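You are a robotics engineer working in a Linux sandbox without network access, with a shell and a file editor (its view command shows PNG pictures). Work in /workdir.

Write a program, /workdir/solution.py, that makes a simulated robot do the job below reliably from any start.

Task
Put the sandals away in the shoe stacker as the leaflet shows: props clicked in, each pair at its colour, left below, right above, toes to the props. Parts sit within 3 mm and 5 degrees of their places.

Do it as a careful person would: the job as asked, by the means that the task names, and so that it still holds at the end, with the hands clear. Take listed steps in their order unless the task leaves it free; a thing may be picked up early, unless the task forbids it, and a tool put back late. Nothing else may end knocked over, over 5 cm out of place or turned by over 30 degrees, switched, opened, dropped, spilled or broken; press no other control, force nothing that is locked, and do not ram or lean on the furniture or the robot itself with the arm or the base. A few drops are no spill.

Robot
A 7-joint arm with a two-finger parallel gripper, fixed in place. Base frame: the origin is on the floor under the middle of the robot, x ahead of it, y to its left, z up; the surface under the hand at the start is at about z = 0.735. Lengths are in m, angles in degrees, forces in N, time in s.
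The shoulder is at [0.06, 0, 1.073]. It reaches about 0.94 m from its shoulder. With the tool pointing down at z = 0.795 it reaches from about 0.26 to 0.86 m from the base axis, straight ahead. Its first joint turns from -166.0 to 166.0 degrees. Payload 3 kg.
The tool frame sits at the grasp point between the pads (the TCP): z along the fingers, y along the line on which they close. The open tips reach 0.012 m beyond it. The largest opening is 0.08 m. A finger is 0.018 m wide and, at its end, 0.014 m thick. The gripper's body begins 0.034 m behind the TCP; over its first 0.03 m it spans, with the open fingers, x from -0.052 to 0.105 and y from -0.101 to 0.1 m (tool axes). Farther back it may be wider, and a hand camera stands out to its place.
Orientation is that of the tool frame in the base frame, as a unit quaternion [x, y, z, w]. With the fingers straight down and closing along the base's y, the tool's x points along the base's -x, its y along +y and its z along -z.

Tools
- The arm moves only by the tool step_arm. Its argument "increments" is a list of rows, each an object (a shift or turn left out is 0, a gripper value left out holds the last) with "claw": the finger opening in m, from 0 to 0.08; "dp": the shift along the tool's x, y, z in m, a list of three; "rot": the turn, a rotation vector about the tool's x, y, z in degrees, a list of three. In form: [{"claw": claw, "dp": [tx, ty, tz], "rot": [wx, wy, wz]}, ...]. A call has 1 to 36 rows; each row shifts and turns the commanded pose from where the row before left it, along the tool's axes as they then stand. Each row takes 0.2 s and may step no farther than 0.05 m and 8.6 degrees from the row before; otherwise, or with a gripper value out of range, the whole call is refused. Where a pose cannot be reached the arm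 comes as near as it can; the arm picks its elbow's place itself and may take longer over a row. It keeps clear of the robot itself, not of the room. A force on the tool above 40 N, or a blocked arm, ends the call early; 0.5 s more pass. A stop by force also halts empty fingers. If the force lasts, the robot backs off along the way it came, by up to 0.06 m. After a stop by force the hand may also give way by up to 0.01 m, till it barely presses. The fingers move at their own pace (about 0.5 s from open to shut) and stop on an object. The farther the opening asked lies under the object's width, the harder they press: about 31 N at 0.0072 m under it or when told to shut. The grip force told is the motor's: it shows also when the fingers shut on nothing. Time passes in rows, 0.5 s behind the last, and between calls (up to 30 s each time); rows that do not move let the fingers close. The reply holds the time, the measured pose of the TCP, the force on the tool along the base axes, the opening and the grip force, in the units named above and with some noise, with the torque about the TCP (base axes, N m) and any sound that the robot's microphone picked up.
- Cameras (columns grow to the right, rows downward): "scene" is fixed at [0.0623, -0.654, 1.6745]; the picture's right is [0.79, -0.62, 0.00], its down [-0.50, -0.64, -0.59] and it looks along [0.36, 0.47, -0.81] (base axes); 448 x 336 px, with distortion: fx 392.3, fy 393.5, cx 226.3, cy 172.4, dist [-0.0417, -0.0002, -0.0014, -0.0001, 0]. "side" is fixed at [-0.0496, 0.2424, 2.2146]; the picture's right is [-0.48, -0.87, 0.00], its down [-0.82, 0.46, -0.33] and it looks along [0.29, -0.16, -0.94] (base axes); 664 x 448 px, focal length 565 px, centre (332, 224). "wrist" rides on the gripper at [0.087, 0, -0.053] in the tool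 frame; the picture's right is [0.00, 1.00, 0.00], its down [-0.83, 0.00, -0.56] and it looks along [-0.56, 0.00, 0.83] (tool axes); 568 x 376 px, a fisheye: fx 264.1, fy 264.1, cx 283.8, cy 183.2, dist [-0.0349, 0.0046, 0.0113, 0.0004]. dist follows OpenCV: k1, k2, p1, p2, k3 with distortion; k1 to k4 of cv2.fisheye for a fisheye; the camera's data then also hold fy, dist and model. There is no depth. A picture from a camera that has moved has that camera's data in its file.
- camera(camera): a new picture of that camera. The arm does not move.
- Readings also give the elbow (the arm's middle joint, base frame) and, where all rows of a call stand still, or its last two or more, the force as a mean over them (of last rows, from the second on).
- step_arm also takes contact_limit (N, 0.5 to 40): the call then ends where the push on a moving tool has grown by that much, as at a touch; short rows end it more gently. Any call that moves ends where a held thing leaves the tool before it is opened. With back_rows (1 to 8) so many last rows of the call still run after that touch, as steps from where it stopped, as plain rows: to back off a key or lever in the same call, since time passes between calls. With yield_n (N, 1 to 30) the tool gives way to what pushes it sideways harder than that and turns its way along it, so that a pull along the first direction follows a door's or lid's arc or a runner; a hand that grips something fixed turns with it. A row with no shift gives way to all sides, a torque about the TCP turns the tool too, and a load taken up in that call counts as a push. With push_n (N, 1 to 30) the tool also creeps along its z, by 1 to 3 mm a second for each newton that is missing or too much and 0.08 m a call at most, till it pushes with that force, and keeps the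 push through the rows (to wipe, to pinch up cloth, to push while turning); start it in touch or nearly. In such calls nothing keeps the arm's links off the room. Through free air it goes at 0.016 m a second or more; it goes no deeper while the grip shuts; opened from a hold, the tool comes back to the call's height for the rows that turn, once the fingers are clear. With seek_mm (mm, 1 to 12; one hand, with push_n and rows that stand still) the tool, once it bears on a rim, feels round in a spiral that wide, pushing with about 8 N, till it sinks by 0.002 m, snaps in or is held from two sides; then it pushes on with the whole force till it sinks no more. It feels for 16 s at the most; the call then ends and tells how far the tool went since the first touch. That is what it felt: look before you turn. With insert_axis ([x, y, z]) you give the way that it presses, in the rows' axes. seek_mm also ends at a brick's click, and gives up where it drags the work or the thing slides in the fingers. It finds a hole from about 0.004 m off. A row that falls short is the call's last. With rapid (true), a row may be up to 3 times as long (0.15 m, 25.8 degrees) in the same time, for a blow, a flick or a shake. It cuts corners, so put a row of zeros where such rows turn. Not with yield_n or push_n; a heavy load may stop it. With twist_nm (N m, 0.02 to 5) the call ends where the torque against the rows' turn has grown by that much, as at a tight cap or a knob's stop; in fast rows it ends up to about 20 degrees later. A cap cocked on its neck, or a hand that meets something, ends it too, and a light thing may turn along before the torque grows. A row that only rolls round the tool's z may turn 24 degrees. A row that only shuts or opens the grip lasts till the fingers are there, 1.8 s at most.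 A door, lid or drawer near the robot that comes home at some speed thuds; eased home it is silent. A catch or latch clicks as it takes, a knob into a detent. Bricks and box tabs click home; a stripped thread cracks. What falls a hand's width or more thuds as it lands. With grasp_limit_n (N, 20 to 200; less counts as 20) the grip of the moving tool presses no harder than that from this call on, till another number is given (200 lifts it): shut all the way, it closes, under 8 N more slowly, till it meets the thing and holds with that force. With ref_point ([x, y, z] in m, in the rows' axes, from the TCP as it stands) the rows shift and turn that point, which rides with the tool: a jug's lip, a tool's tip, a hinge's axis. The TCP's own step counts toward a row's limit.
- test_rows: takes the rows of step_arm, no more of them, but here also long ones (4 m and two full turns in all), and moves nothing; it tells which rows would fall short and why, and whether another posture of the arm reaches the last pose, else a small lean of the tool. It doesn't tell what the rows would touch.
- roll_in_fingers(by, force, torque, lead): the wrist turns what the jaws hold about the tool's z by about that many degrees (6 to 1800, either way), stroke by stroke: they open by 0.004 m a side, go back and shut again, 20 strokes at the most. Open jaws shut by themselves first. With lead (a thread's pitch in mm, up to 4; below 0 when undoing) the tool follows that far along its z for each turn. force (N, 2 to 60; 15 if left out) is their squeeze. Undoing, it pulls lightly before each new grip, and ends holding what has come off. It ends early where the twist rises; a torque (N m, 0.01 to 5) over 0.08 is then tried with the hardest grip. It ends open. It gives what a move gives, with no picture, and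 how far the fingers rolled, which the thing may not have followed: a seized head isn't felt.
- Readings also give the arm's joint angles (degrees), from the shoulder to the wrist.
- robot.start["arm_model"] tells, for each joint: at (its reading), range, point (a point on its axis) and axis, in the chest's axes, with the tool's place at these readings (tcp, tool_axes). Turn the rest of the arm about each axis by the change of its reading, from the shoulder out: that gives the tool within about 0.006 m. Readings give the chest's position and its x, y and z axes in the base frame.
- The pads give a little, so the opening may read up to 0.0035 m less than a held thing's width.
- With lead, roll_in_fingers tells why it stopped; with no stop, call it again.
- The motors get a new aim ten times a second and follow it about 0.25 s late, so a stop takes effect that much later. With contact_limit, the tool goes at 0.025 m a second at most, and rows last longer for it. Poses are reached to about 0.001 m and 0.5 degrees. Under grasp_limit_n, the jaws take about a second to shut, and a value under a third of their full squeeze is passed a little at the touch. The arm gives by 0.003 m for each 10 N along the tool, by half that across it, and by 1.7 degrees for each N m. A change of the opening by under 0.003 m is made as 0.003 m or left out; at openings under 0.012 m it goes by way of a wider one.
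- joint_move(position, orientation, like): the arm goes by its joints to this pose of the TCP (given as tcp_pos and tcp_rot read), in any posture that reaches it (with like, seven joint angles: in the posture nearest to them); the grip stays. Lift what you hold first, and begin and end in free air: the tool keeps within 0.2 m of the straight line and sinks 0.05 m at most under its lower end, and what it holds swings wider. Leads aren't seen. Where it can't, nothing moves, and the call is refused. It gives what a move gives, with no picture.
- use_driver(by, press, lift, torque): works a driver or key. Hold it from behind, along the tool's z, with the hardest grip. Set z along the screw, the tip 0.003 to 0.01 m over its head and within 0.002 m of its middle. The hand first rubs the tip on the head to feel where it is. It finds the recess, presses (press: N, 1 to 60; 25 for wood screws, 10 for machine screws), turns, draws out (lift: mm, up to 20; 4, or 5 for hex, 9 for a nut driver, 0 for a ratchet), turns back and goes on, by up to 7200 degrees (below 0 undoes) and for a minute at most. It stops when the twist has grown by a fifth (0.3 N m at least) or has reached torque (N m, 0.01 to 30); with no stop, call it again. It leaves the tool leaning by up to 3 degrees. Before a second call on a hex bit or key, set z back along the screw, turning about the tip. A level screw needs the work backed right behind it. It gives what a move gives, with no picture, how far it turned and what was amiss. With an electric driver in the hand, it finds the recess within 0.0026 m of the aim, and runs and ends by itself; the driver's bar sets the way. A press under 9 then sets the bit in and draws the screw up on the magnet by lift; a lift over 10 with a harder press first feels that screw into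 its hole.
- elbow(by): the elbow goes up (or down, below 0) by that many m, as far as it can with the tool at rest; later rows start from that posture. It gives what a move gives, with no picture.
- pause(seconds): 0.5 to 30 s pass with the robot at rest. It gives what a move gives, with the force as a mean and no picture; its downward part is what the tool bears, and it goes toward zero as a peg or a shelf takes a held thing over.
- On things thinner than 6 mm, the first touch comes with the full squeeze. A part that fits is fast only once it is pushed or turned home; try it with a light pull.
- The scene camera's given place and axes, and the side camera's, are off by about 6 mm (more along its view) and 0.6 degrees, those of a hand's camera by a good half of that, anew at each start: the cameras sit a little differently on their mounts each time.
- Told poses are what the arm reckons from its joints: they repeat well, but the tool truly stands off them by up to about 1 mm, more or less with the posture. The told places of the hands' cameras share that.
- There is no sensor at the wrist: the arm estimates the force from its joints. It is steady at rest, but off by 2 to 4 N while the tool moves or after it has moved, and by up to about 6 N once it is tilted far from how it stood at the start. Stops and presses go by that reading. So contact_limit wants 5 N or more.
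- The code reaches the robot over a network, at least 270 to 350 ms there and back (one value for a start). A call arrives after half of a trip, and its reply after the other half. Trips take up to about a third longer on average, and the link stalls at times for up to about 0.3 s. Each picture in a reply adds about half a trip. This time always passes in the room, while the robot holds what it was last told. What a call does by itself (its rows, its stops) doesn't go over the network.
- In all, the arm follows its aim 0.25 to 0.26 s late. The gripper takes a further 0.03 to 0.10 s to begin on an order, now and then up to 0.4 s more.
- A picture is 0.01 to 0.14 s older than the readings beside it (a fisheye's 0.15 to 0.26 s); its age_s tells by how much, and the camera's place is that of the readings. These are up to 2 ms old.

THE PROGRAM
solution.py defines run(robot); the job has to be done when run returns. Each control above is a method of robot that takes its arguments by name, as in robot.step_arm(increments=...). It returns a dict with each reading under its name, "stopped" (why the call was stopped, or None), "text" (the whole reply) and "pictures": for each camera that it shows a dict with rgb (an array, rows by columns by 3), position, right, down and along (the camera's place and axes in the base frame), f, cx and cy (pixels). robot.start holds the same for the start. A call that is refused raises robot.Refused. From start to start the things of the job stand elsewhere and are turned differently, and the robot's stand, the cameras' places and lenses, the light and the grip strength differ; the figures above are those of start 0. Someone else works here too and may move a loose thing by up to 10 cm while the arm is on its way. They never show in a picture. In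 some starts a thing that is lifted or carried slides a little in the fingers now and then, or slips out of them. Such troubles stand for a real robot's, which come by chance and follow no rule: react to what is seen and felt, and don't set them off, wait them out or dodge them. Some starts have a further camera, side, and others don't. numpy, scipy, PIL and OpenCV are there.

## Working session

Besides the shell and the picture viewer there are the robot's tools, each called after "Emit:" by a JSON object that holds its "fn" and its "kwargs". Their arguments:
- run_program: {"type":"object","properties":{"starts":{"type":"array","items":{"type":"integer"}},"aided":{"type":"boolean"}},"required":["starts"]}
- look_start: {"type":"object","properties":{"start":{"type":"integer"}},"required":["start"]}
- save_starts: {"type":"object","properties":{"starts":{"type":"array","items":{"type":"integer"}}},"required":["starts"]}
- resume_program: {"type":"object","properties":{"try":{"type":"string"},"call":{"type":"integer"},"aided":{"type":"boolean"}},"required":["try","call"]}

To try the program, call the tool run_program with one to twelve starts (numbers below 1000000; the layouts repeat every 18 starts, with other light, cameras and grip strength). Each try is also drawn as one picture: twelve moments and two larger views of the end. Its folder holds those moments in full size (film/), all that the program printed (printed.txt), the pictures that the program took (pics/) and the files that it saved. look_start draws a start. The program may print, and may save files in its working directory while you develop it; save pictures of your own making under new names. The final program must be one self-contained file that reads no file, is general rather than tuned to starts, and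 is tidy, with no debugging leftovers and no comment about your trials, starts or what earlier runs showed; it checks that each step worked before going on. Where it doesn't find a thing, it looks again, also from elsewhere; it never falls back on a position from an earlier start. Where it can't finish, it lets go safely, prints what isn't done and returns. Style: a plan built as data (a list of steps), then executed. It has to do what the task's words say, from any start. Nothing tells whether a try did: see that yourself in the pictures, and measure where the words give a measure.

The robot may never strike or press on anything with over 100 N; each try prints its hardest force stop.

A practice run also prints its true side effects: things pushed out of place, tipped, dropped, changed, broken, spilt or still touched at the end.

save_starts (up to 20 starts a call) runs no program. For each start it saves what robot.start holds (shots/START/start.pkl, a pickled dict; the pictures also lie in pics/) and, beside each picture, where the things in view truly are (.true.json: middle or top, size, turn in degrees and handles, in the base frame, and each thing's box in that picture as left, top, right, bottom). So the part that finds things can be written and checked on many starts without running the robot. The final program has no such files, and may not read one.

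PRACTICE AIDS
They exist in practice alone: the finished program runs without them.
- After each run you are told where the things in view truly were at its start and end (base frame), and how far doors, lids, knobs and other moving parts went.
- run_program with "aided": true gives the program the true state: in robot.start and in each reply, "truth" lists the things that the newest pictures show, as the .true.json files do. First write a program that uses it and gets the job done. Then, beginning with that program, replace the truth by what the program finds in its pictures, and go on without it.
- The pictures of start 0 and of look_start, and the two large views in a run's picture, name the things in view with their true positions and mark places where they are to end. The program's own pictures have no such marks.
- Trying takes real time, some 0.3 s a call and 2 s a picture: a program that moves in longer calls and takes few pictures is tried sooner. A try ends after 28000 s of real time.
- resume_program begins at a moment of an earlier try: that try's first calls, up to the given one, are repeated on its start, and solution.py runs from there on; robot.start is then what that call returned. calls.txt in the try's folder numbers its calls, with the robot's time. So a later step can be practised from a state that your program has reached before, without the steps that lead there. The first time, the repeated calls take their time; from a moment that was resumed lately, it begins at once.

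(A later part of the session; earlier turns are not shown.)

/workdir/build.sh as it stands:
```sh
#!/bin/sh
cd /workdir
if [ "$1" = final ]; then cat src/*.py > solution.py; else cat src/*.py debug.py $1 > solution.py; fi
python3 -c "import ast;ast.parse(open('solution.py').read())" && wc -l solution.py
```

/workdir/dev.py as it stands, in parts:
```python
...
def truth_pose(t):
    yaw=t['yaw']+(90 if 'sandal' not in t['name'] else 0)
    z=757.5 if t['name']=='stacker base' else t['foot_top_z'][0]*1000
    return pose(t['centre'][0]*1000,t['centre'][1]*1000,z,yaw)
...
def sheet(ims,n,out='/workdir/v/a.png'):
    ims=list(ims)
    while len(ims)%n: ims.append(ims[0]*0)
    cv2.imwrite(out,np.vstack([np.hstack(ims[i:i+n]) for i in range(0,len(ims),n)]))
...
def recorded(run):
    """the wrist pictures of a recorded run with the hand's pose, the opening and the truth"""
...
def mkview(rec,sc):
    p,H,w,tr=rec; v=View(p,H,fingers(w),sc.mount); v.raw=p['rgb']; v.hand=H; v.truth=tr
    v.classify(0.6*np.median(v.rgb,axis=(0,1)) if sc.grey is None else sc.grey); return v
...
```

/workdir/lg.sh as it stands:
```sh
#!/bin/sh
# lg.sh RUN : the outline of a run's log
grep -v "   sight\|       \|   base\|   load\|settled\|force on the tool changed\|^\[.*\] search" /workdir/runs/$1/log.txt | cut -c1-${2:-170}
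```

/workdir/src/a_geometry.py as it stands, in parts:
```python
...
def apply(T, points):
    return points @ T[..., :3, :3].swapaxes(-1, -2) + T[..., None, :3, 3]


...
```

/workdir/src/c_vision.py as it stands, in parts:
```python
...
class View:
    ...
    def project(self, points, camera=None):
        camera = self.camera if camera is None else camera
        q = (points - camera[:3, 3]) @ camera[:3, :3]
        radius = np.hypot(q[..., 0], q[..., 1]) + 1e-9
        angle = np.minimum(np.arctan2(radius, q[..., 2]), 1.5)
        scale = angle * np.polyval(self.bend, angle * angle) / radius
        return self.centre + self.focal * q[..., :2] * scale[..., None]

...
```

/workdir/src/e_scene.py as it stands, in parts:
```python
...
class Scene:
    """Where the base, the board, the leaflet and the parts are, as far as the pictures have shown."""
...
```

Emit:
{"fn": "run_program", "kwargs": {"starts": [36,37,38,39,40,41,44,46,48,50,51,53], "aided": true}}

```text
start 36: the program ran to its end; ended at 896 s after 355 calls; force stops 0; side effects: none; picture: runs/014_start36/film.png
truly, at the start (base frame, m): red beach sandal middle [0.586, -0.439, 0.763], turned -51.0 degrees; stacker deck middle [0.497, 0.208, 0.753], turned -90.0 degrees; red beach sandal middle [0.489, 0.331, 0.763], turned -87.0 degrees; yellow beach sandal middle [0.334, 0.402, 0.763], turned -98.0 degrees; stacker deck middle [0.317, 0.032, 0.753], turned 180.0 degrees; yellow beach sandal middle [0.32, -0.418, 0.763], turned 118.0 degrees; blue beach sandal middle [0.628, 0.303, 0.763], turned -178.0 degrees; stacker deck middle [0.497, -0.224, 0.753], turned -90.0 degrees; blue beach sandal middle [0.447, -0.366, 0.763], turned 91.0 degrees; deck prop middle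 [0.317, 0.204, 0.78], turned 0.0 degrees; deck prop middle [0.317, -0.143, 0.78], turned 0.0 degrees; deck prop middle [0.317, -0.218, 0.78], turned 0.0 degrees; stacker base middle [0.497, -0.008, 0.763], turned -90.0 degrees; grey work board middle [0.447, -0.008, 0.739], turned -90.0 degrees; stacker leaflet middle [0.789, 0.008, 0.868], turned -92.0 degrees
truly, at the end (base frame, m): red beach sandal middle [0.586, -0.439, 0.763], turned -51.0 degrees; stacker deck middle [0.497, 0.208, 0.753], turned -90.0 degrees; red beach sandal middle [0.523, 0.393, 0.763], turned 1.0 degrees; yellow beach sandal middle [0.322, -0.183, 0.763], turned 90.0 degrees; stacker deck middle [0.317, 0.032, 0.753], turned 180.0 degrees; yellow beach sandal middle [0.32, -0.418, 0.763], turned 118.0 degrees; blue beach sandal middle [0.628, 0.303, 0.763], turned -178.0 degrees; stacker deck middle [0.497, -0.224, 0.753], turned -90.0 degrees; blue beach sandal middle [0.447, -0.366, 0.763], turned 91.0 degrees; deck prop middle [0.597, 0.092, 0.795], turned 90.0 degrees; deck prop middle [0.597, -0.008, 0.795], turned -90.0 degrees; deck prop middle [0.403, 0.262, 0.763], turned -144.0 degrees; stacker base middle [0.497, -0.008, 0.763], turned -90.0 degrees; grey work board middle [0.447, -0.008, 0.739], turned -90.0 degrees
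Looking again: it slipped out of the fingers
Looking again: it slipped out of the fingers
Looking again: no prop is to be seen
Looking again: no prop is to be seen
Looking again: no prop is to be seen
Looking again: the prop cannot be taken where it lies
Looking again: the prop cannot be taken where it lies
Not done: the prop in the blue bay
Not done: the left yellow sandal in the yellow bay
Not done: the left red sandal in the red bay
Not done: the left blue sandal in the blue bay
Not done: the deck in the yellow bay
Not done: the deck in the red bay
Not done: the deck in the blue bay
Not done: the right yellow sandal in the yellow bay
Not done: the right red sandal in the red bay
Not done: the right blue sandal in the blue bay
calls 355 pics 93 time 896.3

start 37: the program ran to its end; ended at 879 s after 429 calls; force stops 0; side effects: none; picture: runs/014_start37/film.png
truly, at the start (base frame, m): red beach sandal middle [0.715, 0.174, 0.763], turned -51.0 degrees; stacker deck middle [0.204, 0.569, 0.753], turned -45.0 degrees; red beach sandal middle [0.025, 0.684, 0.763], turned 120.0 degrees; yellow beach sandal middle [-0.013, 0.553, 0.763], turned -47.0 degrees; stacker deck middle [0.202, 0.317, 0.753], turned -135.0 degrees; yellow beach sandal middle [0.493, 0.046, 0.763], turned 133.0 degrees; blue beach sandal middle [0.22, 0.709, 0.763], turned -126.0 degrees; stacker deck middle [0.51, 0.264, 0.753], turned -45.0 degrees; blue beach sandal middle [0.575, 0.128, 0.763], turned 136.0 degrees; deck prop middle [0.08, 0.439, 0.78], turned 45.0 degrees; deck prop middle [0.325, 0.194, 0.78], turned 45.0 degrees; deck prop middle [0.378, 0.141, 0.78], turned 45.0 degrees
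truly, at the end (base frame, m): red beach sandal middle [0.288, 0.484, 0.777], turned 44.0 degrees; stacker deck middle [0.204, 0.569, 0.753], turned -45.0 degrees; red beach sandal middle [0.025, 0.684, 0.763], turned 120.0 degrees; yellow beach sandal middle [0.357, 0.414, 0.777], turned 43.0 degrees; stacker deck middle [0.242, 0.303, 0.753], turned -136.0 degrees; yellow beach sandal middle [0.493, 0.046, 0.763], turned 133.0 degrees; blue beach sandal middle [0.427, 0.343, 0.777], turned 44.0 degrees; stacker deck middle [0.51, 0.264, 0.753], turned -45.0 degrees; blue beach sandal middle [0.575, 0.128, 0.763], turned 136.0 degrees; deck prop middle [0.36, 0.556, 0.795], turned -46.0 degrees; deck prop middle [0.43, 0.485, 0.795], turned 135.0 degrees; deck prop middle [0.501, 0.414, 0.795], turned 134.0 degrees; stacker base middle [0.359, 0.415, 0.763], turned -45.0 degrees; grey work board middle [0.322, 0.381, 0.739], turned -45.0 degrees; stacker leaflet middle [0.521, 0.61, 0.868], turned -43.0 degrees
Looking again: it slipped out of the fingers
Looking again: there is no room for the hand to put the left blue sandal in
Looking again: it slipped out of the fingers
Looking again: it slipped out of the fingers
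Looking again: it slipped out of the fingers
Looking again: it slipped out of the fingers
Not done: the deck in the yellow bay
Not done: the deck in the red bay
Not done: the deck in the blue bay
Not done: the right yellow sandal in the yellow bay
Not done: the right red sandal in the red bay
Not done: the right blue sandal in the blue bay
calls 429 pics 98 time 877.9

start 38: the program ran to its end; ended at 1071 s after 542 calls; force stops 0; side effects: none; picture: runs/014_start38/film.png
truly, at the start (base frame, m): red beach sandal middle [0.594, -0.42, 0.763], turned -84.0 degrees; stacker deck middle [0.497, 0.208, 0.753], turned -90.0 degrees; red beach sandal middle [0.447, 0.425, 0.763], turned 117.0 degrees; yellow beach sandal middle [0.29, 0.342, 0.763], turned -78.0 degrees; stacker deck middle [0.317, 0.032, 0.753], turned 180.0 degrees; yellow beach sandal middle [0.323, -0.385, 0.763], turned 65.0 degrees; blue beach sandal middle [0.562, 0.35, 0.763], turned -88.0 degrees; stacker deck middle [0.497, -0.224, 0.753], turned -90.0 degrees; blue beach sandal middle [0.447, -0.366, 0.763], turned 91.0 degrees; deck prop middle [0.317, 0.204, 0.78], turned 0.0 degrees; deck prop middle [0.317, -0.143, 0.78], turned 0.0 degrees; deck prop middle [0.317, -0.218, 0.78], turned 0.0 degrees; stacker base middle [0.497, -0.008, 0.763], turned -90.0 degrees; grey work board middle [0.447, -0.008, 0.739], turned -90.0 degrees
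truly, at the end (base frame, m): red beach sandal middle [0.498, 0.094, 0.777], turned 0.0 degrees; stacker deck middle [0.497, 0.095, 0.811], turned -89.0 degrees; red beach sandal middle [0.474, 0.095, 0.825], turned 2.0 degrees; yellow beach sandal middle [0.497, -0.005, 0.777], turned 0.0 degrees; stacker deck middle [0.498, -0.005, 0.811], turned -89.0 degrees; yellow beach sandal middle [0.474, -0.005, 0.825], turned 1.0 degrees; blue beach sandal middle [0.5, -0.105, 0.777], turned 0.0 degrees; stacker deck middle [0.5, -0.105, 0.811], turned -89.0 degrees; blue beach sandal middle [0.477, -0.106, 0.825], turned 1.0 degrees; deck prop middle [0.597, 0.096, 0.795], turned -90.0 degrees; deck prop middle [0.599, -0.004, 0.795], turned 91.0 degrees; deck prop middle [0.6, -0.104, 0.795], turned 91.0 degrees; stacker base middle [0.499, -0.005, 0.763], turned -89.0 degrees; grey work board middle [0.447, -0.008, 0.739], turned -90.0 degrees
Looking again: it slipped out of the fingers
Looking again: it slipped out of the fingers
Looking again: it slipped out of the fingers
Looking again: it slipped out of the fingers
Looking again: it slipped out of the fingers
Looking again: it slipped out of the fingers
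calls 542 pics 121 time 1070.6

start 39: the program ran to its end; ended at 1030 s after 454 calls; force stops 0; side effects: none; picture: runs/014_start39/film.png
truly, at the start (base frame, m): red beach sandal middle [0.714, 0.282, 0.763], turned -166.0 degrees; stacker deck middle [0.24, 0.605, 0.753], turned -45.0 degrees; red beach sandal middle [0.078, 0.688, 0.763], turned 131.0 degrees; yellow beach sandal middle [0.011, 0.563, 0.763], turned -74.0 degrees; stacker deck middle [0.237, 0.353, 0.753], turned -135.0 degrees; yellow beach sandal middle [0.535, 0.088, 0.763], turned 129.0 degrees; blue beach sandal middle [0.185, 0.751, 0.763], turned -43.0 degrees; stacker deck middle [0.545, 0.299, 0.753], turned -45.0 degrees; blue beach sandal middle [0.61, 0.163, 0.763], turned 136.0 degrees; deck prop middle [0.115, 0.474, 0.78], turned 45.0 degrees; deck prop middle [0.361, 0.229, 0.78], turned 45.0 degrees; deck prop middle [0.414, 0.176, 0.78], turned 45.0 degrees; stacker base middle [0.392, 0.452, 0.763], turned -45.0 degrees; grey work board middle [0.357, 0.416, 0.739], turned -45.0 degrees; stacker leaflet middle [0.57, 0.616, 0.868], turned -45.0 degrees
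truly, at the end (base frame, m): red beach sandal middle [0.322, 0.523, 0.777], turned 44.0 degrees; stacker deck middle [0.393, 0.452, 0.814], turned -44.0 degrees; red beach sandal middle [0.078, 0.688, 0.763], turned 131.0 degrees; yellow beach sandal middle [0.394, 0.452, 0.777], turned 44.0 degrees; stacker deck middle [0.175, 0.432, 0.753], turned -131.0 degrees; yellow beach sandal middle [0.535, 0.088, 0.763], turned 129.0 degrees; blue beach sandal middle [0.464, 0.383, 0.777], turned 45.0 degrees; stacker deck middle [0.545, 0.299, 0.753], turned -45.0 degrees; blue beach sandal middle [0.61, 0.163, 0.763], turned 136.0 degrees; deck prop middle [0.395, 0.595, 0.795], turned -45.0 degrees; deck prop middle [0.465, 0.524, 0.795], turned 135.0 degrees; deck prop middle [0.536, 0.453, 0.795], turned 135.0 degrees
Looking again: it slipped out of the fingers
Looking again: it slipped out of the fingers
Looking again: it slipped out of the fingers
Looking again: it slipped out of the fingers
Looking again: it slipped out of the fingers
Looking again: it slipped out of the fingers
Looking again: no left yellow sandal is to be seen
Looking again: no left yellow sandal is to be seen
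Not done: the left yellow sandal in the yellow bay
Not done: the deck in the yellow bay
Not done: the deck in the red bay
Not done: the deck in the blue bay
Not done: the right yellow sandal in the yellow bay
Not done: the right red sandal in the red bay
Not done: the right blue sandal in the blue bay
calls 454 pics 108 time 1030.0

start 40: the program ran to its end; ended at 554 s after 241 calls; force stops 0; side effects: none; picture: runs/014_start40/film.png
truly, at the start (base frame, m): red beach sandal middle [0.732, 0.302, 0.763], turned -136.0 degrees; stacker deck middle [0.275, 0.64, 0.753], turned -45.0 degrees; red beach sandal middle [0.139, 0.705, 0.763], turned -42.0 degrees; yellow beach sandal middle [-0.013, 0.672, 0.763], turned -1.0 degrees; stacker deck middle [0.272, 0.388, 0.753], turned -135.0 degrees; yellow beach sandal middle [0.608, 0.078, 0.763], turned 158.0 degrees; blue beach sandal middle [0.22, 0.786, 0.763], turned -43.0 degrees; stacker deck middle [0.581, 0.334, 0.753], turned -45.0 degrees; blue beach sandal middle [0.645, 0.199, 0.763], turned 136.0 degrees; deck prop middle [0.151, 0.51, 0.78], turned 45.0 degrees; deck prop middle [0.396, 0.264, 0.78], turned 45.0 degrees; deck prop middle [0.449, 0.211, 0.78], turned 45.0 degrees; stacker base middle [0.428, 0.487, 0.763], turned -45.0 degrees; grey work board middle [0.392, 0.452, 0.739], turned -45.0 degrees; stacker leaflet middle [0.569, 0.733, 0.868], turned -46.0 degrees
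truly, at the end (base frame, m): red beach sandal middle [0.732, 0.302, 0.763], turned -136.0 degrees; stacker deck middle [0.275, 0.64, 0.753], turned -45.0 degrees; red beach sandal middle [0.108, 0.558, 0.763], turned 135.0 degrees; yellow beach sandal middle [-0.013, 0.672, 0.763], turned -1.0 degrees; stacker deck middle [0.272, 0.388, 0.753], turned -135.0 degrees; yellow beach sandal middle [0.608, 0.078, 0.763], turned 158.0 degrees; blue beach sandal middle [0.22, 0.786, 0.763], turned -43.0 degrees; stacker deck middle [0.581, 0.334, 0.753], turned -45.0 degrees; blue beach sandal middle [0.645, 0.199, 0.763], turned 136.0 degrees; deck prop middle [0.193, 0.667, 0.751], turned 151.0 degrees; deck prop middle [0.499, 0.558, 0.795], turned -45.0 degrees; deck prop middle [0.449, 0.211, 0.78], turned 45.0 degrees; stacker base middle [0.428, 0.487, 0.763], turned -45.0 degrees; grey work board middle [0.392, 0.452, 0.739], turned -45.0 degrees
Looking again: it slipped out of the fingers
Looking again: it slipped out of the fingers
Looking again: the prop cannot be taken where it lies
Looking again: the prop cannot be taken where it lies
Looking again: the prop cannot be taken where it lies
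Looking again: the prop cannot be taken where it lies
Looking again: the prop cannot be taken where it lies
Not done: the prop in the red bay
Not done: the prop in the blue bay
Not done: the left yellow sandal in the yellow bay
Not done: the left red sandal in the red bay
Not done: the left blue sandal in the blue bay
Not done: the deck in the yellow bay
Not done: the deck in the red bay
Not done: the deck in the blue bay
Not done: the right yellow sandal in the yellow bay
Not done: the right red sandal in the red bay
Not done: the right blue sandal in the blue bay
calls 241 pics 65 time 553.4

start 41: the program ran to its end; ended at 1007 s after 516 calls; force stops 0; side effects: none; picture: runs/014_start41/film.png
truly, at the start (base frame, m): red beach sandal middle [0.62, -0.324, 0.763], turned -99.0 degrees; stacker deck middle [0.547, 0.258, 0.753], turned -90.0 degrees; red beach sandal middle [0.486, 0.37, 0.763], turned 32.0 degrees; yellow beach sandal middle [0.34, 0.462, 0.763], turned 96.0 degrees; stacker deck middle [0.366, 0.098, 0.753], turned 5.0 degrees; yellow beach sandal middle [0.398, -0.35, 0.763], turned 82.0 degrees; blue beach sandal middle [0.627, 0.381, 0.763], turned 90.0 degrees; stacker deck middle [0.547, -0.174, 0.753], turned -90.0 degrees; blue beach sandal middle [0.497, -0.316, 0.763], turned 91.0 degrees; deck prop middle [0.367, 0.254, 0.78], turned 0.0 degrees; deck prop middle [0.367, -0.093, 0.78], turned 0.0 degrees; deck prop middle [0.367, -0.168, 0.78], turned 0.0 degrees; grey work board middle [0.497, 0.042, 0.739], turned -90.0 degrees; stacker base middle [0.547, 0.042, 0.763], turned -90.0 degrees
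truly, at the end (base frame, m): red beach sandal middle [0.545, 0.142, 0.777], turned 1.0 degrees; stacker deck middle [0.548, 0.143, 0.811], turned -90.0 degrees; red beach sandal middle [0.524, 0.141, 0.825], turned 0.0 degrees; yellow beach sandal middle [0.545, 0.041, 0.777], turned -1.0 degrees; stacker deck middle [0.548, 0.041, 0.811], turned -90.0 degrees; yellow beach sandal middle [0.524, 0.042, 0.825], turned 0.0 degrees; blue beach sandal middle [0.547, -0.058, 0.777], turned 0.0 degrees; stacker deck middle [0.548, -0.059, 0.811], turned -90.0 degrees; blue beach sandal middle [0.526, -0.058, 0.825], turned 0.0 degrees; deck prop middle [0.647, 0.142, 0.795], turned -90.0 degrees; deck prop middle [0.647, 0.042, 0.795], turned -90.0 degrees; deck prop middle [0.647, -0.058, 0.795], turned 90.0 degrees; stacker base middle [0.547, 0.042, 0.763], turned -90.0 degrees; grey work board middle [0.497, 0.042, 0.739], turned -90.0 degrees
Looking again: it slipped out of the fingers
Looking again: the left blue sandal is not where it was
Looking again: it slipped out of the fingers
Looking again: it slipped out of the fingers
Looking again: it slipped out of the fingers
Looking again: it slipped out of the fingers
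calls 516 pics 120 time 1006.6

start 44: the program ran to its end; ended at 1055 s after 484 calls; force stops 0; side effects: beach blue l on the floor; picture: runs/014_start44/film.png
truly, at the start (base frame, m): red beach sandal middle [0.762, 0.316, 0.763], turned 139.0 degrees; stacker deck middle [0.31, 0.675, 0.753], turned -45.0 degrees; red beach sandal middle [0.175, 0.741, 0.763], turned -42.0 degrees; yellow beach sandal middle [0.056, 0.663, 0.763], turned 108.0 degrees; stacker deck middle [0.308, 0.424, 0.753], turned -135.0 degrees; yellow beach sandal middle [0.617, 0.126, 0.763], turned -44.0 degrees; blue beach sandal middle [0.256, 0.821, 0.763], turned -43.0 degrees; stacker deck middle [0.616, 0.37, 0.753], turned -45.0 degrees; blue beach sandal middle [0.703, 0.221, 0.763], turned 117.0 degrees; deck prop middle [0.186, 0.545, 0.78], turned 45.0 degrees; deck prop middle [0.431, 0.3, 0.78], turned 45.0 degrees; deck prop middle [0.484, 0.247, 0.78], turned 45.0 degrees; grey work board middle [0.428, 0.487, 0.739], turned -45.0 degrees
truly, at the end (base frame, m): red beach sandal middle [0.391, 0.595, 0.777], turned 46.0 degrees; stacker deck middle [0.31, 0.675, 0.753], turned -45.0 degrees; red beach sandal middle [0.175, 0.741, 0.763], turned -42.0 degrees; yellow beach sandal middle [0.464, 0.523, 0.777], turned 46.0 degrees; stacker deck middle [0.307, 0.425, 0.753], turned -135.0 degrees; yellow beach sandal middle [0.617, 0.126, 0.763], turned -44.0 degrees; blue beach sandal middle [0.567, 0.137, 0.02], turned 62.0 degrees; stacker deck middle [0.616, 0.37, 0.753], turned -45.0 degrees; blue beach sandal middle [0.703, 0.221, 0.763], turned 117.0 degrees; deck prop middle [0.462, 0.666, 0.795], turned -45.0 degrees;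 deck prop middle [0.534, 0.596, 0.795], turned -45.0 degrees; deck prop middle [0.605, 0.526, 0.795], turned 135.0 degrees; stacker base middle [0.463, 0.525, 0.763], turned -45.0 degrees; grey work board middle [0.428, 0.487, 0.739], turned -45.0 degrees
Looking again: it slipped out of the fingers
Looking again: it slipped out of the fingers
Looking again: it slipped out of the fingers
Looking again: no left blue sandal is to be seen
Looking again: no left blue sandal is to be seen
Looking again: no left blue sandal is to be seen
Looking again: no left blue sandal is to be seen
Looking again: no left blue sandal is to be seen
Looking again: no left blue sandal is to be seen
Looking again: no left blue sandal is to be seen
Not done: the left blue sandal in the blue bay
Not done: the deck in the yellow bay
Not done: the deck in the red bay
Not done: the deck in the blue bay
Not done: the right yellow sandal in the yellow bay
Not done: the right red sandal in the red bay
Not done: the right blue sandal in the blue bay
calls 484 pics 136 time 1055.0

start 46: the program ran to its end; ended at 1401 s after 679 calls; force stops 0; side effects: none; picture: runs/014_start46/film.png
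truly, at the start (base frame, m): red beach sandal middle [0.666, 0.248, 0.763], turned 130.0 degrees; stacker deck middle [0.204, 0.64, 0.753], turned -45.0 degrees; red beach sandal middle [0.069, 0.705, 0.763], turned -42.0 degrees; yellow beach sandal middle [-0.013, 0.623, 0.763], turned -47.0 degrees; stacker deck middle [0.202, 0.388, 0.753], turned -135.0 degrees; yellow beach sandal middle [0.559, 0.098, 0.763], turned -41.0 degrees; blue beach sandal middle [0.222, 0.845, 0.759], turned -23.0 degrees; stacker deck middle [0.51, 0.334, 0.753], turned -45.0 degrees; blue beach sandal middle [0.575, 0.199, 0.763], turned 136.0 degrees; deck prop middle [0.08, 0.51, 0.78], turned 45.0 degrees; deck prop middle [0.325, 0.264, 0.78], turned 45.0 degrees; deck prop middle [0.378, 0.211, 0.78], turned 45.0 degrees; stacker base middle [0.357, 0.487, 0.763], turned -45.0 degrees; grey work board middle [0.322, 0.452, 0.739], turned -45.0 degrees; stacker leaflet middle [0.598, 0.612, 0.868], turned -41.0 degrees
truly, at the end (base frame, m): red beach sandal middle [0.286, 0.558, 0.777], turned 44.0 degrees; stacker deck middle [0.287, 0.559, 0.811], turned -45.0 degrees; red beach sandal middle [0.271, 0.543, 0.825], turned 45.0 degrees; yellow beach sandal middle [0.356, 0.487, 0.777], turned 45.0 degrees; stacker deck middle [0.427, 0.417, 0.811], turned -45.0 degrees; yellow beach sandal middle [0.341, 0.472, 0.825], turned 46.0 degrees; blue beach sandal middle [0.429, 0.416, 0.777], turned 44.0 degrees; stacker deck middle [0.357, 0.488, 0.811], turned -45.0 degrees; blue beach sandal middle [0.411, 0.402, 0.825], turned 47.0 degrees; deck prop middle [0.358, 0.629, 0.795], turned -45.0 degrees; deck prop middle [0.428, 0.558, 0.795], turned -45.0 degrees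; deck prop middle [0.499, 0.487, 0.795], turned -46.0 degrees; stacker base middle [0.358, 0.488, 0.763], turned -45.0 degrees; grey work board middle [0.322, 0.452, 0.739], turned -45.0 degrees; stacker leaflet middle [0.598, 0.612, 0.868], turned -41.0 degrees
Looking again: it slipped out of the fingers
Looking again: it slipped out of the fingers
Looking again: the left yellow sandal is not where it was
Looking again: it slipped out of the fingers
Looking again: it slipped out of the fingers
Looking again: it slipped out of the fingers
Looking again: it slipped out of the fingers
calls 679 pics 155 time 1399.8

start 48: the program ran to its end; ended at 1088 s after 505 calls; force stops 0; side effects: none; picture: runs/014_start48/film.png
truly, at the start (base frame, m): red beach sandal middle [0.723, 0.338, 0.763], turned -167.0 degrees; stacker deck middle [0.24, 0.675, 0.753], turned -45.0 degrees; red beach sandal middle [0.104, 0.741, 0.763], turned -42.0 degrees; yellow beach sandal middle [0.022, 0.659, 0.763], turned -47.0 degrees; stacker deck middle [0.237, 0.424, 0.753], turned -135.0 degrees; yellow beach sandal middle [0.529, 0.153, 0.763], turned 133.0 degrees; blue beach sandal middle [0.185, 0.821, 0.763], turned -43.0 degrees; stacker deck middle [0.545, 0.37, 0.753], turned -45.0 degrees; blue beach sandal middle [0.61, 0.234, 0.763], turned 136.0 degrees; deck prop middle [0.115, 0.545, 0.78], turned 45.0 degrees; deck prop middle [0.361, 0.3, 0.78], turned 45.0 degrees; deck prop middle [0.414, 0.247, 0.78], turned 45.0 degrees; grey work board middle [0.357, 0.487, 0.739], turned -45.0 degrees; stacker base middle [0.392, 0.523, 0.763], turned -45.0 degrees
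truly, at the end (base frame, m): red beach sandal middle [0.322, 0.592, 0.777], turned 44.0 degrees; stacker deck middle [0.24, 0.675, 0.753], turned -45.0 degrees; red beach sandal middle [0.104, 0.741, 0.763], turned -42.0 degrees; yellow beach sandal middle [0.392, 0.52, 0.777], turned 44.0 degrees; stacker deck middle [0.393, 0.523, 0.817], turned -48.0 degrees; yellow beach sandal middle [0.529, 0.153, 0.763], turned 133.0 degrees; blue beach sandal middle [0.463, 0.45, 0.777], turned 45.0 degrees; stacker deck middle [0.545, 0.37, 0.753], turned -45.0 degrees; blue beach sandal middle [0.61, 0.234, 0.763], turned 136.0 degrees; deck prop middle [0.394, 0.663, 0.795], turned -46.0 degrees; deck prop middle [0.464, 0.592, 0.795], turned 134.0 degrees; deck prop middle [0.535, 0.521, 0.795], turned -46.0 degrees; grey work board middle [0.357, 0.487, 0.739], turned -45.0 degrees; stacker base middle [0.393, 0.522, 0.763], turned -45.0 degrees
Looking again: it slipped out of the fingers
Looking again: it slipped out of the fingers
Looking again: it slipped out of the fingers
Looking again: the fingers met something at the deck
Looking again: it slipped out of the fingers
Looking again: it slipped out of the fingers
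Looking again: no left yellow sandal is to be seen
Looking again: no left yellow sandal is to be seen
Looking again: no left yellow sandal is to be seen
Looking again: no left yellow sandal is to be seen
Not done: the left yellow sandal in the yellow bay
Not done: the deck in the yellow bay
Not done: the deck in the red bay
Not done: the deck in the blue bay
Not done: the right yellow sandal in the yellow bay
Not done: the right red sandal in the red bay
Not done: the right blue sandal in the blue bay
calls 505 pics 131 time 1087.4

start 50: the program ran to its end; ended at 1445 s after 661 calls; force stops 0; side effects: none; picture: runs/014_start50/film.png
truly, at the start (base frame, m): red beach sandal middle [0.692, 0.316, 0.763], turned 139.0 degrees; stacker deck middle [0.24, 0.675, 0.753], turned -45.0 degrees; red beach sandal middle [0.104, 0.741, 0.763], turned -42.0 degrees; yellow beach sandal middle [0.054, 0.635, 0.763], turned 137.0 degrees; stacker deck middle [0.237, 0.424, 0.753], turned -135.0 degrees; yellow beach sandal middle [0.529, 0.153, 0.763], turned 133.0 degrees; blue beach sandal middle [0.256, 0.812, 0.763], turned -136.0 degrees; stacker deck middle [0.545, 0.37, 0.753], turned -45.0 degrees; blue beach sandal middle [0.61, 0.234, 0.763], turned 136.0 degrees; deck prop middle [0.115, 0.545, 0.78], turned 45.0 degrees; deck prop middle [0.361, 0.3, 0.78], turned 45.0 degrees; deck prop middle [0.414, 0.247, 0.78], turned 45.0 degrees
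truly, at the end (base frame, m): red beach sandal middle [0.322, 0.593, 0.777], turned 46.0 degrees; stacker deck middle [0.322, 0.594, 0.811], turned -45.0 degrees; red beach sandal middle [0.104, 0.741, 0.763], turned -42.0 degrees; yellow beach sandal middle [0.392, 0.522, 0.777], turned 46.0 degrees; stacker deck middle [0.395, 0.451, 0.785], turned -45.0 degrees; yellow beach sandal middle [0.529, 0.153, 0.763], turned 133.0 degrees; blue beach sandal middle [0.463, 0.451, 0.777], turned 45.0 degrees; stacker deck middle [0.393, 0.523, 0.811], turned -45.0 degrees; blue beach sandal middle [0.61, 0.234, 0.763], turned 136.0 degrees; deck prop middle [0.393, 0.664, 0.795], turned -45.0 degrees; deck prop middle [0.464, 0.593, 0.795], turned -46.0 degrees; deck prop middle [0.534, 0.522, 0.795], turned -46.0 degrees; grey work board middle [0.357, 0.487, 0.739], turned -45.0 degrees; stacker base middle [0.393, 0.523, 0.763], turned -45.0 degrees
Looking again: it slipped out of the fingers
Looking again: it slipped out of the fingers
Looking again: it slipped out of the fingers
Looking again: it slipped out of the fingers
Looking again: it slipped out of the fingers
Looking again: it slipped out of the fingers
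Looking again: it slipped out of the fingers
Looking again: no deck is to be seen
Looking again: no deck is to be seen
Looking again: no deck is to be seen
Looking again: no deck is to be seen
Looking again: no deck is to be seen
Not done: the deck in the blue bay
Not done: the right yellow sandal in the yellow bay
Not done: the right red sandal in the red bay
Not done: the right blue sandal in the blue bay
calls 661 pics 166 time 1445.1

start 51: the program ran to its end; ended at 823 s after 419 calls; force stops 0; side effects: none; picture: runs/014_start51/film.png
truly, at the start (base frame, m): red beach sandal middle [0.712, -0.266, 0.763], turned 94.0 degrees; stacker deck middle [0.647, 0.308, 0.753], turned -90.0 degrees; red beach sandal middle [0.603, 0.438, 0.763], turned 122.0 degrees; yellow beach sandal middle [0.482, 0.45, 0.763], turned -92.0 degrees; stacker deck middle [0.467, 0.132, 0.753], turned 180.0 degrees; yellow beach sandal middle [0.482, -0.266, 0.763], turned 88.0 degrees; blue beach sandal middle [0.808, 0.436, 0.76], turned -45.0 degrees; stacker deck middle [0.647, -0.124, 0.753], turned -90.0 degrees; blue beach sandal middle [0.561, -0.339, 0.763], turned -92.0 degrees; deck prop middle [0.467, 0.304, 0.78], turned 0.0 degrees; deck prop middle [0.467, -0.043, 0.78], turned 0.0 degrees; deck prop middle [0.467, -0.118, 0.78], turned 0.0 degrees
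truly, at the end (base frame, m): red beach sandal middle [0.646, 0.191, 0.777], turned -1.0 degrees; stacker deck middle [0.647, 0.308, 0.753], turned -90.0 degrees; red beach sandal middle [0.603, 0.438, 0.763], turned 122.0 degrees; yellow beach sandal middle [0.647, 0.09, 0.777], turned -2.0 degrees; stacker deck middle [0.467, 0.132, 0.753], turned 180.0 degrees; yellow beach sandal middle [0.482, -0.266, 0.763], turned 88.0 degrees; blue beach sandal middle [0.808, 0.436, 0.76], turned -45.0 degrees; stacker deck middle [0.647, -0.124, 0.753], turned -90.0 degrees; blue beach sandal middle [0.561, -0.339, 0.763], turned -92.0 degrees; deck prop middle [0.748, 0.19, 0.795], turned -90.0 degrees; deck prop middle [0.748, 0.09, 0.795], turned -90.0 degrees; deck prop middle [0.747, -0.01, 0.795], turned -91.0 degrees; stacker base middle [0.648, 0.091, 0.763], turned -90.0 degrees; grey work board middle [0.597, 0.092, 0.739], turned -90.0 degrees; stacker leaflet middle [0.929, 0.05, 0.868], turned -96.0 degrees
Looking again: it slipped out of the fingers
Looking again: there is no room for the hand to put the left yellow sandal in
Looking again: it slipped out of the fingers
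Looking again: it slipped out of the fingers
Looking again: it slipped out of the fingers
Not done: the left blue sandal in the blue bay
Not done: the deck in the yellow bay
Not done: the deck in the red bay
Not done: the deck in the blue bay
Not done: the right yellow sandal in the yellow bay
Not done: the right red sandal in the red bay
Not done: the right blue sandal in the blue bay
calls 419 pics 94 time 821.9

start 53: the program ran to its end; ended at 822 s after 424 calls; force stops 0; side effects: none; picture: runs/014_start53/film.png
truly, at the start (base frame, m): red beach sandal middle [0.78, 0.165, 0.763], turned 123.0 degrees; stacker deck middle [0.275, 0.569, 0.753], turned -45.0 degrees; red beach sandal middle [0.151, 0.647, 0.763], turned -96.0 degrees; yellow beach sandal middle [0.012, 0.57, 0.763], turned -23.0 degrees; stacker deck middle [0.272, 0.317, 0.753], turned -135.0 degrees; yellow beach sandal middle [0.564, 0.024, 0.763], turned 168.0 degrees; blue beach sandal middle [0.299, 0.773, 0.76], turned -168.0 degrees; stacker deck middle [0.581, 0.264, 0.753], turned -45.0 degrees; blue beach sandal middle [0.645, 0.128, 0.763], turned 136.0 degrees; deck prop middle [0.151, 0.439, 0.78], turned 45.0 degrees; deck prop middle [0.396, 0.194, 0.78], turned 45.0 degrees; deck prop middle [0.449, 0.141, 0.78], turned 45.0 degrees; grey work board middle [0.392, 0.381, 0.739], turned -45.0 degrees
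truly, at the end (base frame, m): red beach sandal middle [0.355, 0.487, 0.777], turned 44.0 degrees; stacker deck middle [0.358, 0.487, 0.811], turned -45.0 degrees; red beach sandal middle [0.341, 0.471, 0.825], turned 45.0 degrees; yellow beach sandal middle [0.427, 0.415, 0.777], turned 45.0 degrees; stacker deck middle [0.428, 0.417, 0.811], turned -45.0 degrees; yellow beach sandal middle [0.412, 0.401, 0.825], turned 44.0 degrees; blue beach sandal middle [0.498, 0.346, 0.777], turned 45.0 degrees; stacker deck middle [0.498, 0.346, 0.811], turned -45.0 degrees; blue beach sandal middle [0.483, 0.331, 0.825], turned 46.0 degrees; deck prop middle [0.428, 0.558, 0.795], turned -45.0 degrees; deck prop middle [0.499, 0.487, 0.795], turned 135.0 degrees; deck prop middle [0.569, 0.417, 0.795], turned -45.0 degrees; stacker base middle [0.428, 0.417, 0.763], turned -45.0 degrees; grey work board middle [0.393, 0.381, 0.739], turned -45.0 degrees
Looking again: it slipped out of the fingers
Looking again: it slipped out of the fingers
Looking again: it slipped out of the fingers
calls 424 pics 96 time 821.7
```

```bash
cd /workdir
for d in runs/014_*; do echo == $d; grep "DROP\|TILTED\|MISSING" $d/log.txt | sed 's/^\[ *[0-9]* \(p[0-9]*\) *[0-9.]*\]/\1/; s/  */ /g; s/stacker //; s/beach //; s/ sandal//' | awk '{k=$2 $3 $4 $5} k!=p && k!=pp {print} {pp=p;p=k}' | cut -c1-90; done
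```

```text
== runs/014_start36
p23 TILTED deck prop 90 [ -11.4 -140.8 7.1] 4.0 [0.757, 0.773]
p34 DROP prop row 19 of 21 [ 101. -100. 67.1 -0. -0. 0. ]
p47 prop MISSING
p47 TILTED deck prop 24 [-47.1 317.2 232.1] -91.0 [0.952, 1.029]
p47 TILTED deck prop 90 [-93.1 271.2 5.1] -144.0 [0.743, 0.783]
p60 prop MISSING
== runs/014_start37
p23 DROP left yellow row 25 of 27 [-0. 0. 64.8 0. -0. 0. ]
p48 DROP deck row 11 of 24 [-116.9 23.4 105.1 -59.7 4.1 0.1]
p88 TILTED yellow 11 [-87.6 78.6 45.1] 80.0 [0.768, 0.838]
== runs/014_start38
p14 DROP prop row 18 of 20 [101. 100. 51.1 -0. 0. -0. ]
p22 TILTED deck prop 93 [ 54.1 193.5 4.1] -177.0 [0.752, 0.772]
p23 DROP prop row 7 of 19 [ 29. 197.8 53.8 -60.1 87.8 0.1]
p31 TILTED deck prop 90 [ 19.1 223.6 2.1] -156.0 [0.752, 0.768]
p38 DROP prop row 5 of 21 [-179.3 -210.2 67.1 90. -0.1 -0. ]
p55 DROP left red row 13 of 31 [ 61.3 -245.4 123.6 -56.7 -0. -0.7]
p63 TILTED red 7 [ 59.3 -263.9 12.1] -78.0 [0.74, 0.799]
p93 DROP right yellow row 11 of 24 [-123.9 -248.9 105.4 42.7 4.3 -0.2]
== runs/014_start39
p10 DROP prop row 12 of 21 [-27.8 -62.4 67.2 -41.6 -0.2 0. ]
p31 DROP left yellow row 8 of 31 [-182.1 325.4 124.8 -112.5 0.7 -1.4]
p63 DROP deck row 16 of 24 [-55.5 10.2 106.4 -30. 8.6 0. ]
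p71 TILTED deck 6 [-69.2 3.3 34.1] -88.0 [0.77, 0.813]
p72 DROP deck row 12 of 18 [-176.6 150.4 96.5 -90. -0. -0. ]
p82 DROP deck row 18 of 20 [ 2.9 -0. 103.4 -0. 12.8 0. ]
p95 left yellow MISSING
p95 TILTED deck 10 [ 0.1 0.5 56.1] -44.0 [0.784, 0.845]
== runs/014_start40
p14 DROP prop row 17 of 20 [101. 100. 51.3 0. -0. -0. ]
p22 TILTED deck prop 90 [ 57.7 203. 29.2] -30.0 [0.752, 0.822]
== runs/014_start41
p18 DROP prop row 3 of 21 [-179.4 -210.3 50.6 90.1 -0.7 0. ]
p48 DROP left blue row 12 of 30 [ 52.9 224.4 125.3 62.8 -0.8 -1.5]
p56 TILTED blue 8 [ 50. 248.2 12.8] 66.0 [0.74, 0.803]
p69 DROP deck row 12 of 15 [ 2.9 -100. 123.3 -0. 12.8 0. ]
p77 TILTED deck 10 [ 0.7 -97.8 56.8] -91.0 [0.784, 0.845]
p78 DROP deck row 9 of 16 [ -49.4 -224.8 116. -0. 0. 0. ]
p100 DROP right blue row 3 of 27 [ -50.9 -359.6 64.2 90.8 -1.1 -2.1]
== runs/014_start44
p22 DROP left yellow row 23 of 27 [ 0. -0. 104. 0. -0. -0.]
p32 DROP left red row 12 of 30 [ 47.4 -220.4 123.4 66. -0.1 -0. ]
p45 DROP left blue row 25 of 27 [-233.4 -10.4 285.3 -110.5 30.2 -0.2]
p58 left blue MISSING
== runs/014_start46
p9 TILTED blue 5 [158.2 349.6 1.1] -23.0 [0.733, 0.786]
p18 DROP prop row 7 of 21 [-119.8 -186.5 51.2 71.2 -0.4 0.1]
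p26 TILTED blue 5 [157.7 349.4 1.1] -23.0 [0.733, 0.786]
p26 TILTED deck prop 90 [-180.8 -133.7 -6.9] 122.0 [0.743, 0.759]
p27 DROP prop row 35 of 37 [-174.2 -175. 35.1 -120. -0. -0. ]
p35 TILTED blue 5 [157.6 349.4 1.1] -23.0 [0.733, 0.786]
p48 TILTED blue 5 [157.1 350. 1.1] -23.0 [0.733, 0.786]
p53 DROP left red row 8 of 31 [ 48.2 -358.5 123.4 80.3 -0.1 -0.3]
p61 TILTED blue 5 [157. 350. 1.1] -23.0 [0.733, 0.786]
p70 TILTED blue 5 [156.9 350. 1.1] -23.0 [0.733, 0.786]
p83 DROP deck row 17 of 24 [-43.2 7.8 106.6 -24. 9.4 0. ]
p91 TILTED deck 37 [-55.9 -4. 43.1] -78.0 [0.757, 0.845]
p95 DROP deck row 11 of 20 [ 1.7 108. 127.1 0. 6.4 0. ]
p103 TILTED deck 16 [ -0.9 112. 59.1] -44.0 [0.777, 0.858]
== runs/014_start48
p22 DROP left yellow row 22 of 29 [ -0. 0. 130.9 -0. -0. -0. ]
p70 DROP deck row 38 of 50 [-44.1 -16.5 106.1 -59.2 10. 0. ]
p78 TILTED deck 9 [-62.1 12.5 32.3] 64.0 [0.77, 0.811]
p79 DROP deck row 25 of 27 [ 2.9 0. 102.1 -0. 12.8 -0. ]
p92 left yellow MISSING
p92 TILTED deck 17 [ 1.6 1.6 58.3] -48.0 [0.777, 0.856]
== runs/014_start50
p32 DROP left blue row 4 of 27 [-174.6 272.4 84.7 90.8 -0.4 0.3]
p54 DROP deck row 13 of 24 [-92.2 18.5 105.7 -47.8 5.9 -0. ]
p63 DROP deck row 9 of 17 [-46.7 9.8 105.8 -26.1 6.3 -0.1]
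p71 TILTED deck 5 [-53.8 9.6 42.2] -74.0 [0.779, 0.821]
p72 DROP deck row 3 of 18 [-53.3 9.6 85.4 -29.3 4.6 2.8]
p84 DROP deck row 8 of 20 [ 1.2 -188.9 123.5 0.1 1.5 0. ]
p101 DROP deck row 19 of 26 [-26.7 -55. 113.9 -18. 10.2 -0. ]
p114 deck MISSING
p114 TILTED deck 47 [-48.9 -51.9 27.2] -45.0 [0.757, 0.814]
p127 TILTED deck 47 [-49. -52. 27.2] -45.0 [0.757, 0.814]
p140 TILTED deck 47 [-48.9 -52. 27.2] -45.0 [0.757, 0.814]
== runs/014_start51
p9 TILTED blue 5 [162.3 343.7 1. ] -45.0 [0.733, 0.786]
p22 DROP left yellow row 7 of 29 [-167. 359. 130.2 -91.9 -0.1 0. ]
p30 TILTED blue 5 [160. 345.8 1. ] -45.0 [0.733, 0.786]
p42 DROP left yellow row 47 of 54 [ -0. -0. 130.3 -0. -0. -0. ]
p67 TILTED blue 5 [159.8 346.1 1. ] -45.0 [0.733, 0.786]
== runs/014_start53
p9 TILTED blue 4 [162. 342. 2.5] -168.0 [0.734, 0.786]
p63 DROP right red row 3 of 45 [ -33.1 358.9 58. -141.4 -0.2 -1.4]
p76 DROP right blue row 5 of 25 [ -48.9 -360.1 103.6 91.1 -1.5 -1.5]
```

```bash
cd /workdir; ./lg.sh 014_start37 | sed -n '/DROP deck/,$p' | grep -v "lined\|lowered\|>> step_arm \['stopped in row . *: the force" | cut -c1-165 | head -50; echo; ./lg.sh 014_start51 | tail -22 | cut -c1-165
```

```text
[201 p48 419.1] DROP deck row 11 of 24 [-116.9   23.4  105.1  -59.7    4.1    0.1]
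[202 p48 423.1] TROUBLE <run_path>.Trouble: it slipped out of the fingers [251.3 358.7 875.1 170.9  -5.    0.3] w 79.9
[206 p48 429.5] SURVEY
[230 p56 468.2] STEP deck yellow
[230 p56 468.2] stopover deck None 0.2s
[230 p56 468.2] stopover left yellow sandal (array([-21. ,   2.2,  13.5,  -0. ,   0. ,   0. ]), array([-176.3,  252.2,  -14.4,   90.5,    0. ,    0. ])) 4.2s
[230 p56 468.2]  approach left yellow sandal [ 1.4  0.7 -0.5  1.4 -0.1 -0.1] grip [-21.    2.2  13.5  -0.    0.    0. ] 68 strain 0.0
[238 p57 512.0]  picked [ 0.5  0.4  0.7 -0.1  0.   0.1] w 34.7 f 14.3 [ 54.  26.   1. 137.  -3.  18.  11.]
[245 p58 525.3] STEP left yellow sandal yellow
[245 p58 525.3]  approach left yellow sandal [-176.4  251.8  -15.6   90.9    0.2    0.3] grip [-21.    2.2  13.5  -0.    0.    0. ] 68 strain 3.1
[253 p59 539.8]  picked [-0.  -0.   0.7  0.1 -0.1  0.3] w 34.7 f 14.9 [ 73.  26.  11. 143. -22.  13. -28.]
[263 p62 555.1]  INSPECT left yellow sandal yellow True [-0.9 -0.5 -0.6 -0.   0.4 -0.4]
[263 p62 555.1] STEP deck yellow
[263 p62 555.1] stopover deck None 0.2s
[263 p62 555.1] stopover left yellow sandal (array([-21. ,   2.2,  13.5,  -0. ,   0. ,   0. ]), array([-176.3,  252. ,  -14.4,   90.5,    0. ,    0. ])) 2.7s
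[263 p62 555.1]  approach left yellow sandal [-0.9 -0.5 -0.6 -0.4 -0.4 -0.1] grip [-21.    2.2  13.5  -0.    0.    0. ] 68 strain 0.0
[271 p63 571.4]  picked [ 0.4 -0.5  0.2  0.1 -0.2 -0.1] w 34.4 f 13.2 [ 50.  26.   4. 138.  -7.  16.  16.]
[278 p64 585.0] STEP left yellow sandal yellow
[278 p64 585.0]  approach left yellow sandal [-176.3  251.4  -15.    90.8   -0.    -0. ] grip [-21.    2.2  13.5  -0.    0.    0. ] 68 strain 0.4
[286 p65 596.4]  picked [-0.   0.2 -0.5  0.1  0.1  0. ] w 34.6 f 12.8 [ 71.  26.  13. 142. -26.  13. -26.]
[287 p65 596.4] DROP left yellow sandal row 9 of 26 [-146.5  214.5  123.1   76.1    0.    -0.1]
[288 p65 600.1]    >> step_arm ['heard: thud'] F [-2.0, 0.4, 1.0]
[288 p65 600.1] TROUBLE <run_path>.Trouble: it slipped out of the fingers [131.1 440.9 893.6 113.8  -0.1   0.1] w 79.9
[292 p65 606.1] SURVEY
[316 p73 643.3] STEP left yellow sandal yellow
[316 p73 643.3]  approach left yellow sandal [-152.6  222.   -13.7   79.8   -0.3    1.9] grip [-37.    2.2  13.5  -0.    0.    0. ] 56 strain 5.1
[324 p74 671.3]  picked [-0.   0.2 -0.4 -0.2 -0.2 -0.2] w 34.0 f 11.4 [ 68.  25.  11. 146. -20.  12. -27.]
[335 p77 687.7]  INSPECT left yellow sandal yellow True [-0.4 -1.2 -0.9 -0.1  0.5 -1.4]
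[335 p77 687.7] STEP deck yellow
[335 p77 687.7] stopover deck None 0.3s
[335 p77 687.7] stopover left yellow sandal (array([-21. ,   2.2,  13.5,  -0. ,   0. ,   0. ]), array([-176.5,  251.9,  -14.4,   90.5,    0. ,    0. ])) 5.1s
[335 p77 687.7]  approach left yellow sandal [-0.4 -1.2 -0.9 -1.4 -0.5 -0.1] grip [-21.    2.2  13.5  -0.    0.    0. ] 68 strain 0.0
[343 p78 707.9]  picked [ 0.6  0.3  0.8  0.1 -0.2  0.1] w 34.9 f 17.4 [ 46.  26.   7. 137. -10.  18.  19.]
[350 p79 721.3] STEP left yellow sandal yellow
[350 p79 721.3]  approach left yellow sandal [-176.7  251.6  -15.2   91.    -0.3   -0.1] grip [-21.    2.2  13.5  -0.    0.    0. ] 68 strain 1.2
[358 p80 735.5]  picked [ 0.6 -0.7  0.4  0.1  0.   0.1] w 34.7 f 13.6 [ 68.  27.  15. 142. -30.  14. -22.]
[359 p80 735.5] DROP left yellow sandal row 16 of 26 [-50.2  79.9 123.3  27.5   0.   -0.1]
[360 p80 740.7] TROUBLE <run_path>.Trouble: it slipped out of the fingers [277.3 412.1 895.   65.1   0.    0. ] w 79.9
[364 p80 746.6] SURVEY
[388 p88 782.6] TILTED yellow beach sandal 11 [-87.6  78.6  45.1] 80.0 [0.768, 0.838]
[388 p88 782.6] STEP left yellow sandal yellow
[388 p88 782.6]  approach left yellow sandal [-91.5  78.3  26.4  35.9 -11.2   0.2] grip [-21.    2.2  13.5  -0.    0.    0. ] 68 strain 0.0
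[396 p89 810.1]  picked [ 0.4  0.3 -0.3  0.2  0.1  0.3] w 34.7 f 14.7 [ 46.  18.  19. 143. -16.  33.  -2.]
[397 p89 810.1] DROP left yellow sandal row 17 of 19 [ 0.  -0.  61.5  0.  -0.  -0. ]
[398 p89 815.7]    >> step_arm ['heard: thud'] F [-0.1, -1.3, 0.1]
[398 p89 815.7] TROUBLE <run_path>.Trouble: it slipped out of the fingers [339.7 401.2 816.3  44.8   0.    0. ] w 79.9
[402 p89 823.0] SURVEY
[426 p97 859.7] STEP left yellow sandal yellow
[429 p98 877.9]  INSPECT left yellow sandal yellow True [-1.3  1.1 -0.3 -0.2 -0.2 -1.6]
[429 p98 877.9] END cpu 186

[345 p78 674.7] stopover left yellow sandal (array([-21. ,   2.2,  13.5,  -0. ,   0. ,   0. ]), array([-173.4, -174.3,  -14.7,   90.4,    0. ,    0. ])) 4.4s
[345 p78 674.7]  approach left yellow sandal [-1.   0.2 -0.5 -0.8 -0.5 -0.2] grip [-21.    2.2  13.5  -0.    0.    0. ] 68 strain 0.0
[353 p79 696.0]  picked [-0.1 -0.3  0.5  0.2 -0.2 -0.1] w 34.6 f 11.5 [  5.  34.   4. 121.  -6.  26.  14.]
[360 p80 709.6] STEP left yellow sandal yellow
[360 p80 709.6]  approach left yellow sandal [-173.7 -174.2  -14.4   90.7   -0.1   -0.1] grip [-21.    2.2  13.5  -0.    0.    0. ] 68 strain 0.3
[368 p81 721.6]  picked [-0.5  0.2  0.7  0.1 -0.  -0. ] w 34.4 f 16.6 [ -16.   23.    2.  149.   -2.    8. -103.]
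[373 p83 730.7]  lined up [ 0.   0.2 10.3 -0.2  0.1 -0.3] [  3.  32.   6. 121.  -6.  26.  14.]
[374 p83 733.4]  lowered True [-0.2 -0.3 -0.5  0.  -0.   0.2]
[378 p84 737.2]  INSPECT left yellow sandal yellow True [-0.4 -0.3 -0.4  0.   0.2 -0.7]
[378 p84 737.2] STEP left blue sandal blue
[378 p84 737.2] stopover left blue sandal None 2.9s
[378 p84 737.2] stopover left yellow sandal (array([-21. ,   2.2,  13.5,  -0. ,   0. ,   0. ]), array([-173.1, -174.3,  -14.7,   90.3,    0. ,    0. ])) 4.2s
[378 p84 737.2]  approach left yellow sandal [-0.4 -0.3 -0.4 -0.7 -0.2  0. ] grip [-21.    2.2  13.5  -0.    0.    0. ] 68 strain 0.0
[386 p85 759.5]  picked [-0.   0.4 -0.4 -0.1  0.1  0.4] w 35.2 f 14.9 [  4.  34.   5. 120.  -7.  26.  14.]
[387 p85 759.5] DROP left yellow sandal row 7 of 28 [ -0.1  -0.2 130.3  -0.7  -0.2  -0.1]
[388 p85 762.9]    >> step_arm ['heard: thud'] F [-0.2, 2.1, -1.7]
[388 p85 762.9] TROUBLE <run_path>.Trouble: it slipped out of the fingers [614.3  79.7 902.4   5.8  -0.1  -0.3] w 79.2
[392 p85 768.9] SURVEY
[416 p93 805.5] TILTED blue beach sandal 5 [159.8 346.2   1. ] -45.0 [0.733, 0.786]
[416 p93 805.5] STEP left yellow sandal yellow
[419 p94 821.9]  INSPECT left yellow sandal yellow True [-0.2 -0.1 -0.5 -0.   0.6 -2.1]
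[419 p94 821.9] END cpu 151
```

```bash
cd /workdir; cat > t33.py <<'EOF'
"""t33.py RUN:pic[:x:y] ... : zoomed crops round a point in the base's frame"""
from dev import *
ims=[]
for a in sys.argv[1:]:
    run,pics,x,y=a.split(':'); run='0'+run.replace('_','_start'); R=recorded(run); tr=[t for r in R for t in (r[3] or []) if t['name']=='stacker base'][-1]; B=truth_pose(tr)
    for k in pics.split(','):
        v=mkview(R[int(k)-1],Scene()); c=v.project(apply(B,np.array([[float(x),float(y),10]])))[0]
        o=np.clip((c-(100,80)).astype(int),0,[368,216]); im=cv2.resize(v.raw[o[1]:o[1]+160,o[0]:o[0]+200][::-1,::-1,::-1],None,fx=2,fy=2,interpolation=cv2.INTER_CUBIC)
        cv2.putText(im,f'{run[4:]} {k}',(4,16),0,0.5,(0,255,0),1); ims.append(im)
sheet(ims,4)
EOF
python3 t33.py 14_37:52,53:-130:30 14_36:35,36:-93:271 14_40:15,16:57:203 14_50:105,106:-49:-52 14_39:86,87:0:0 14_48:83,84:0:0
```

```text
(no output)
```

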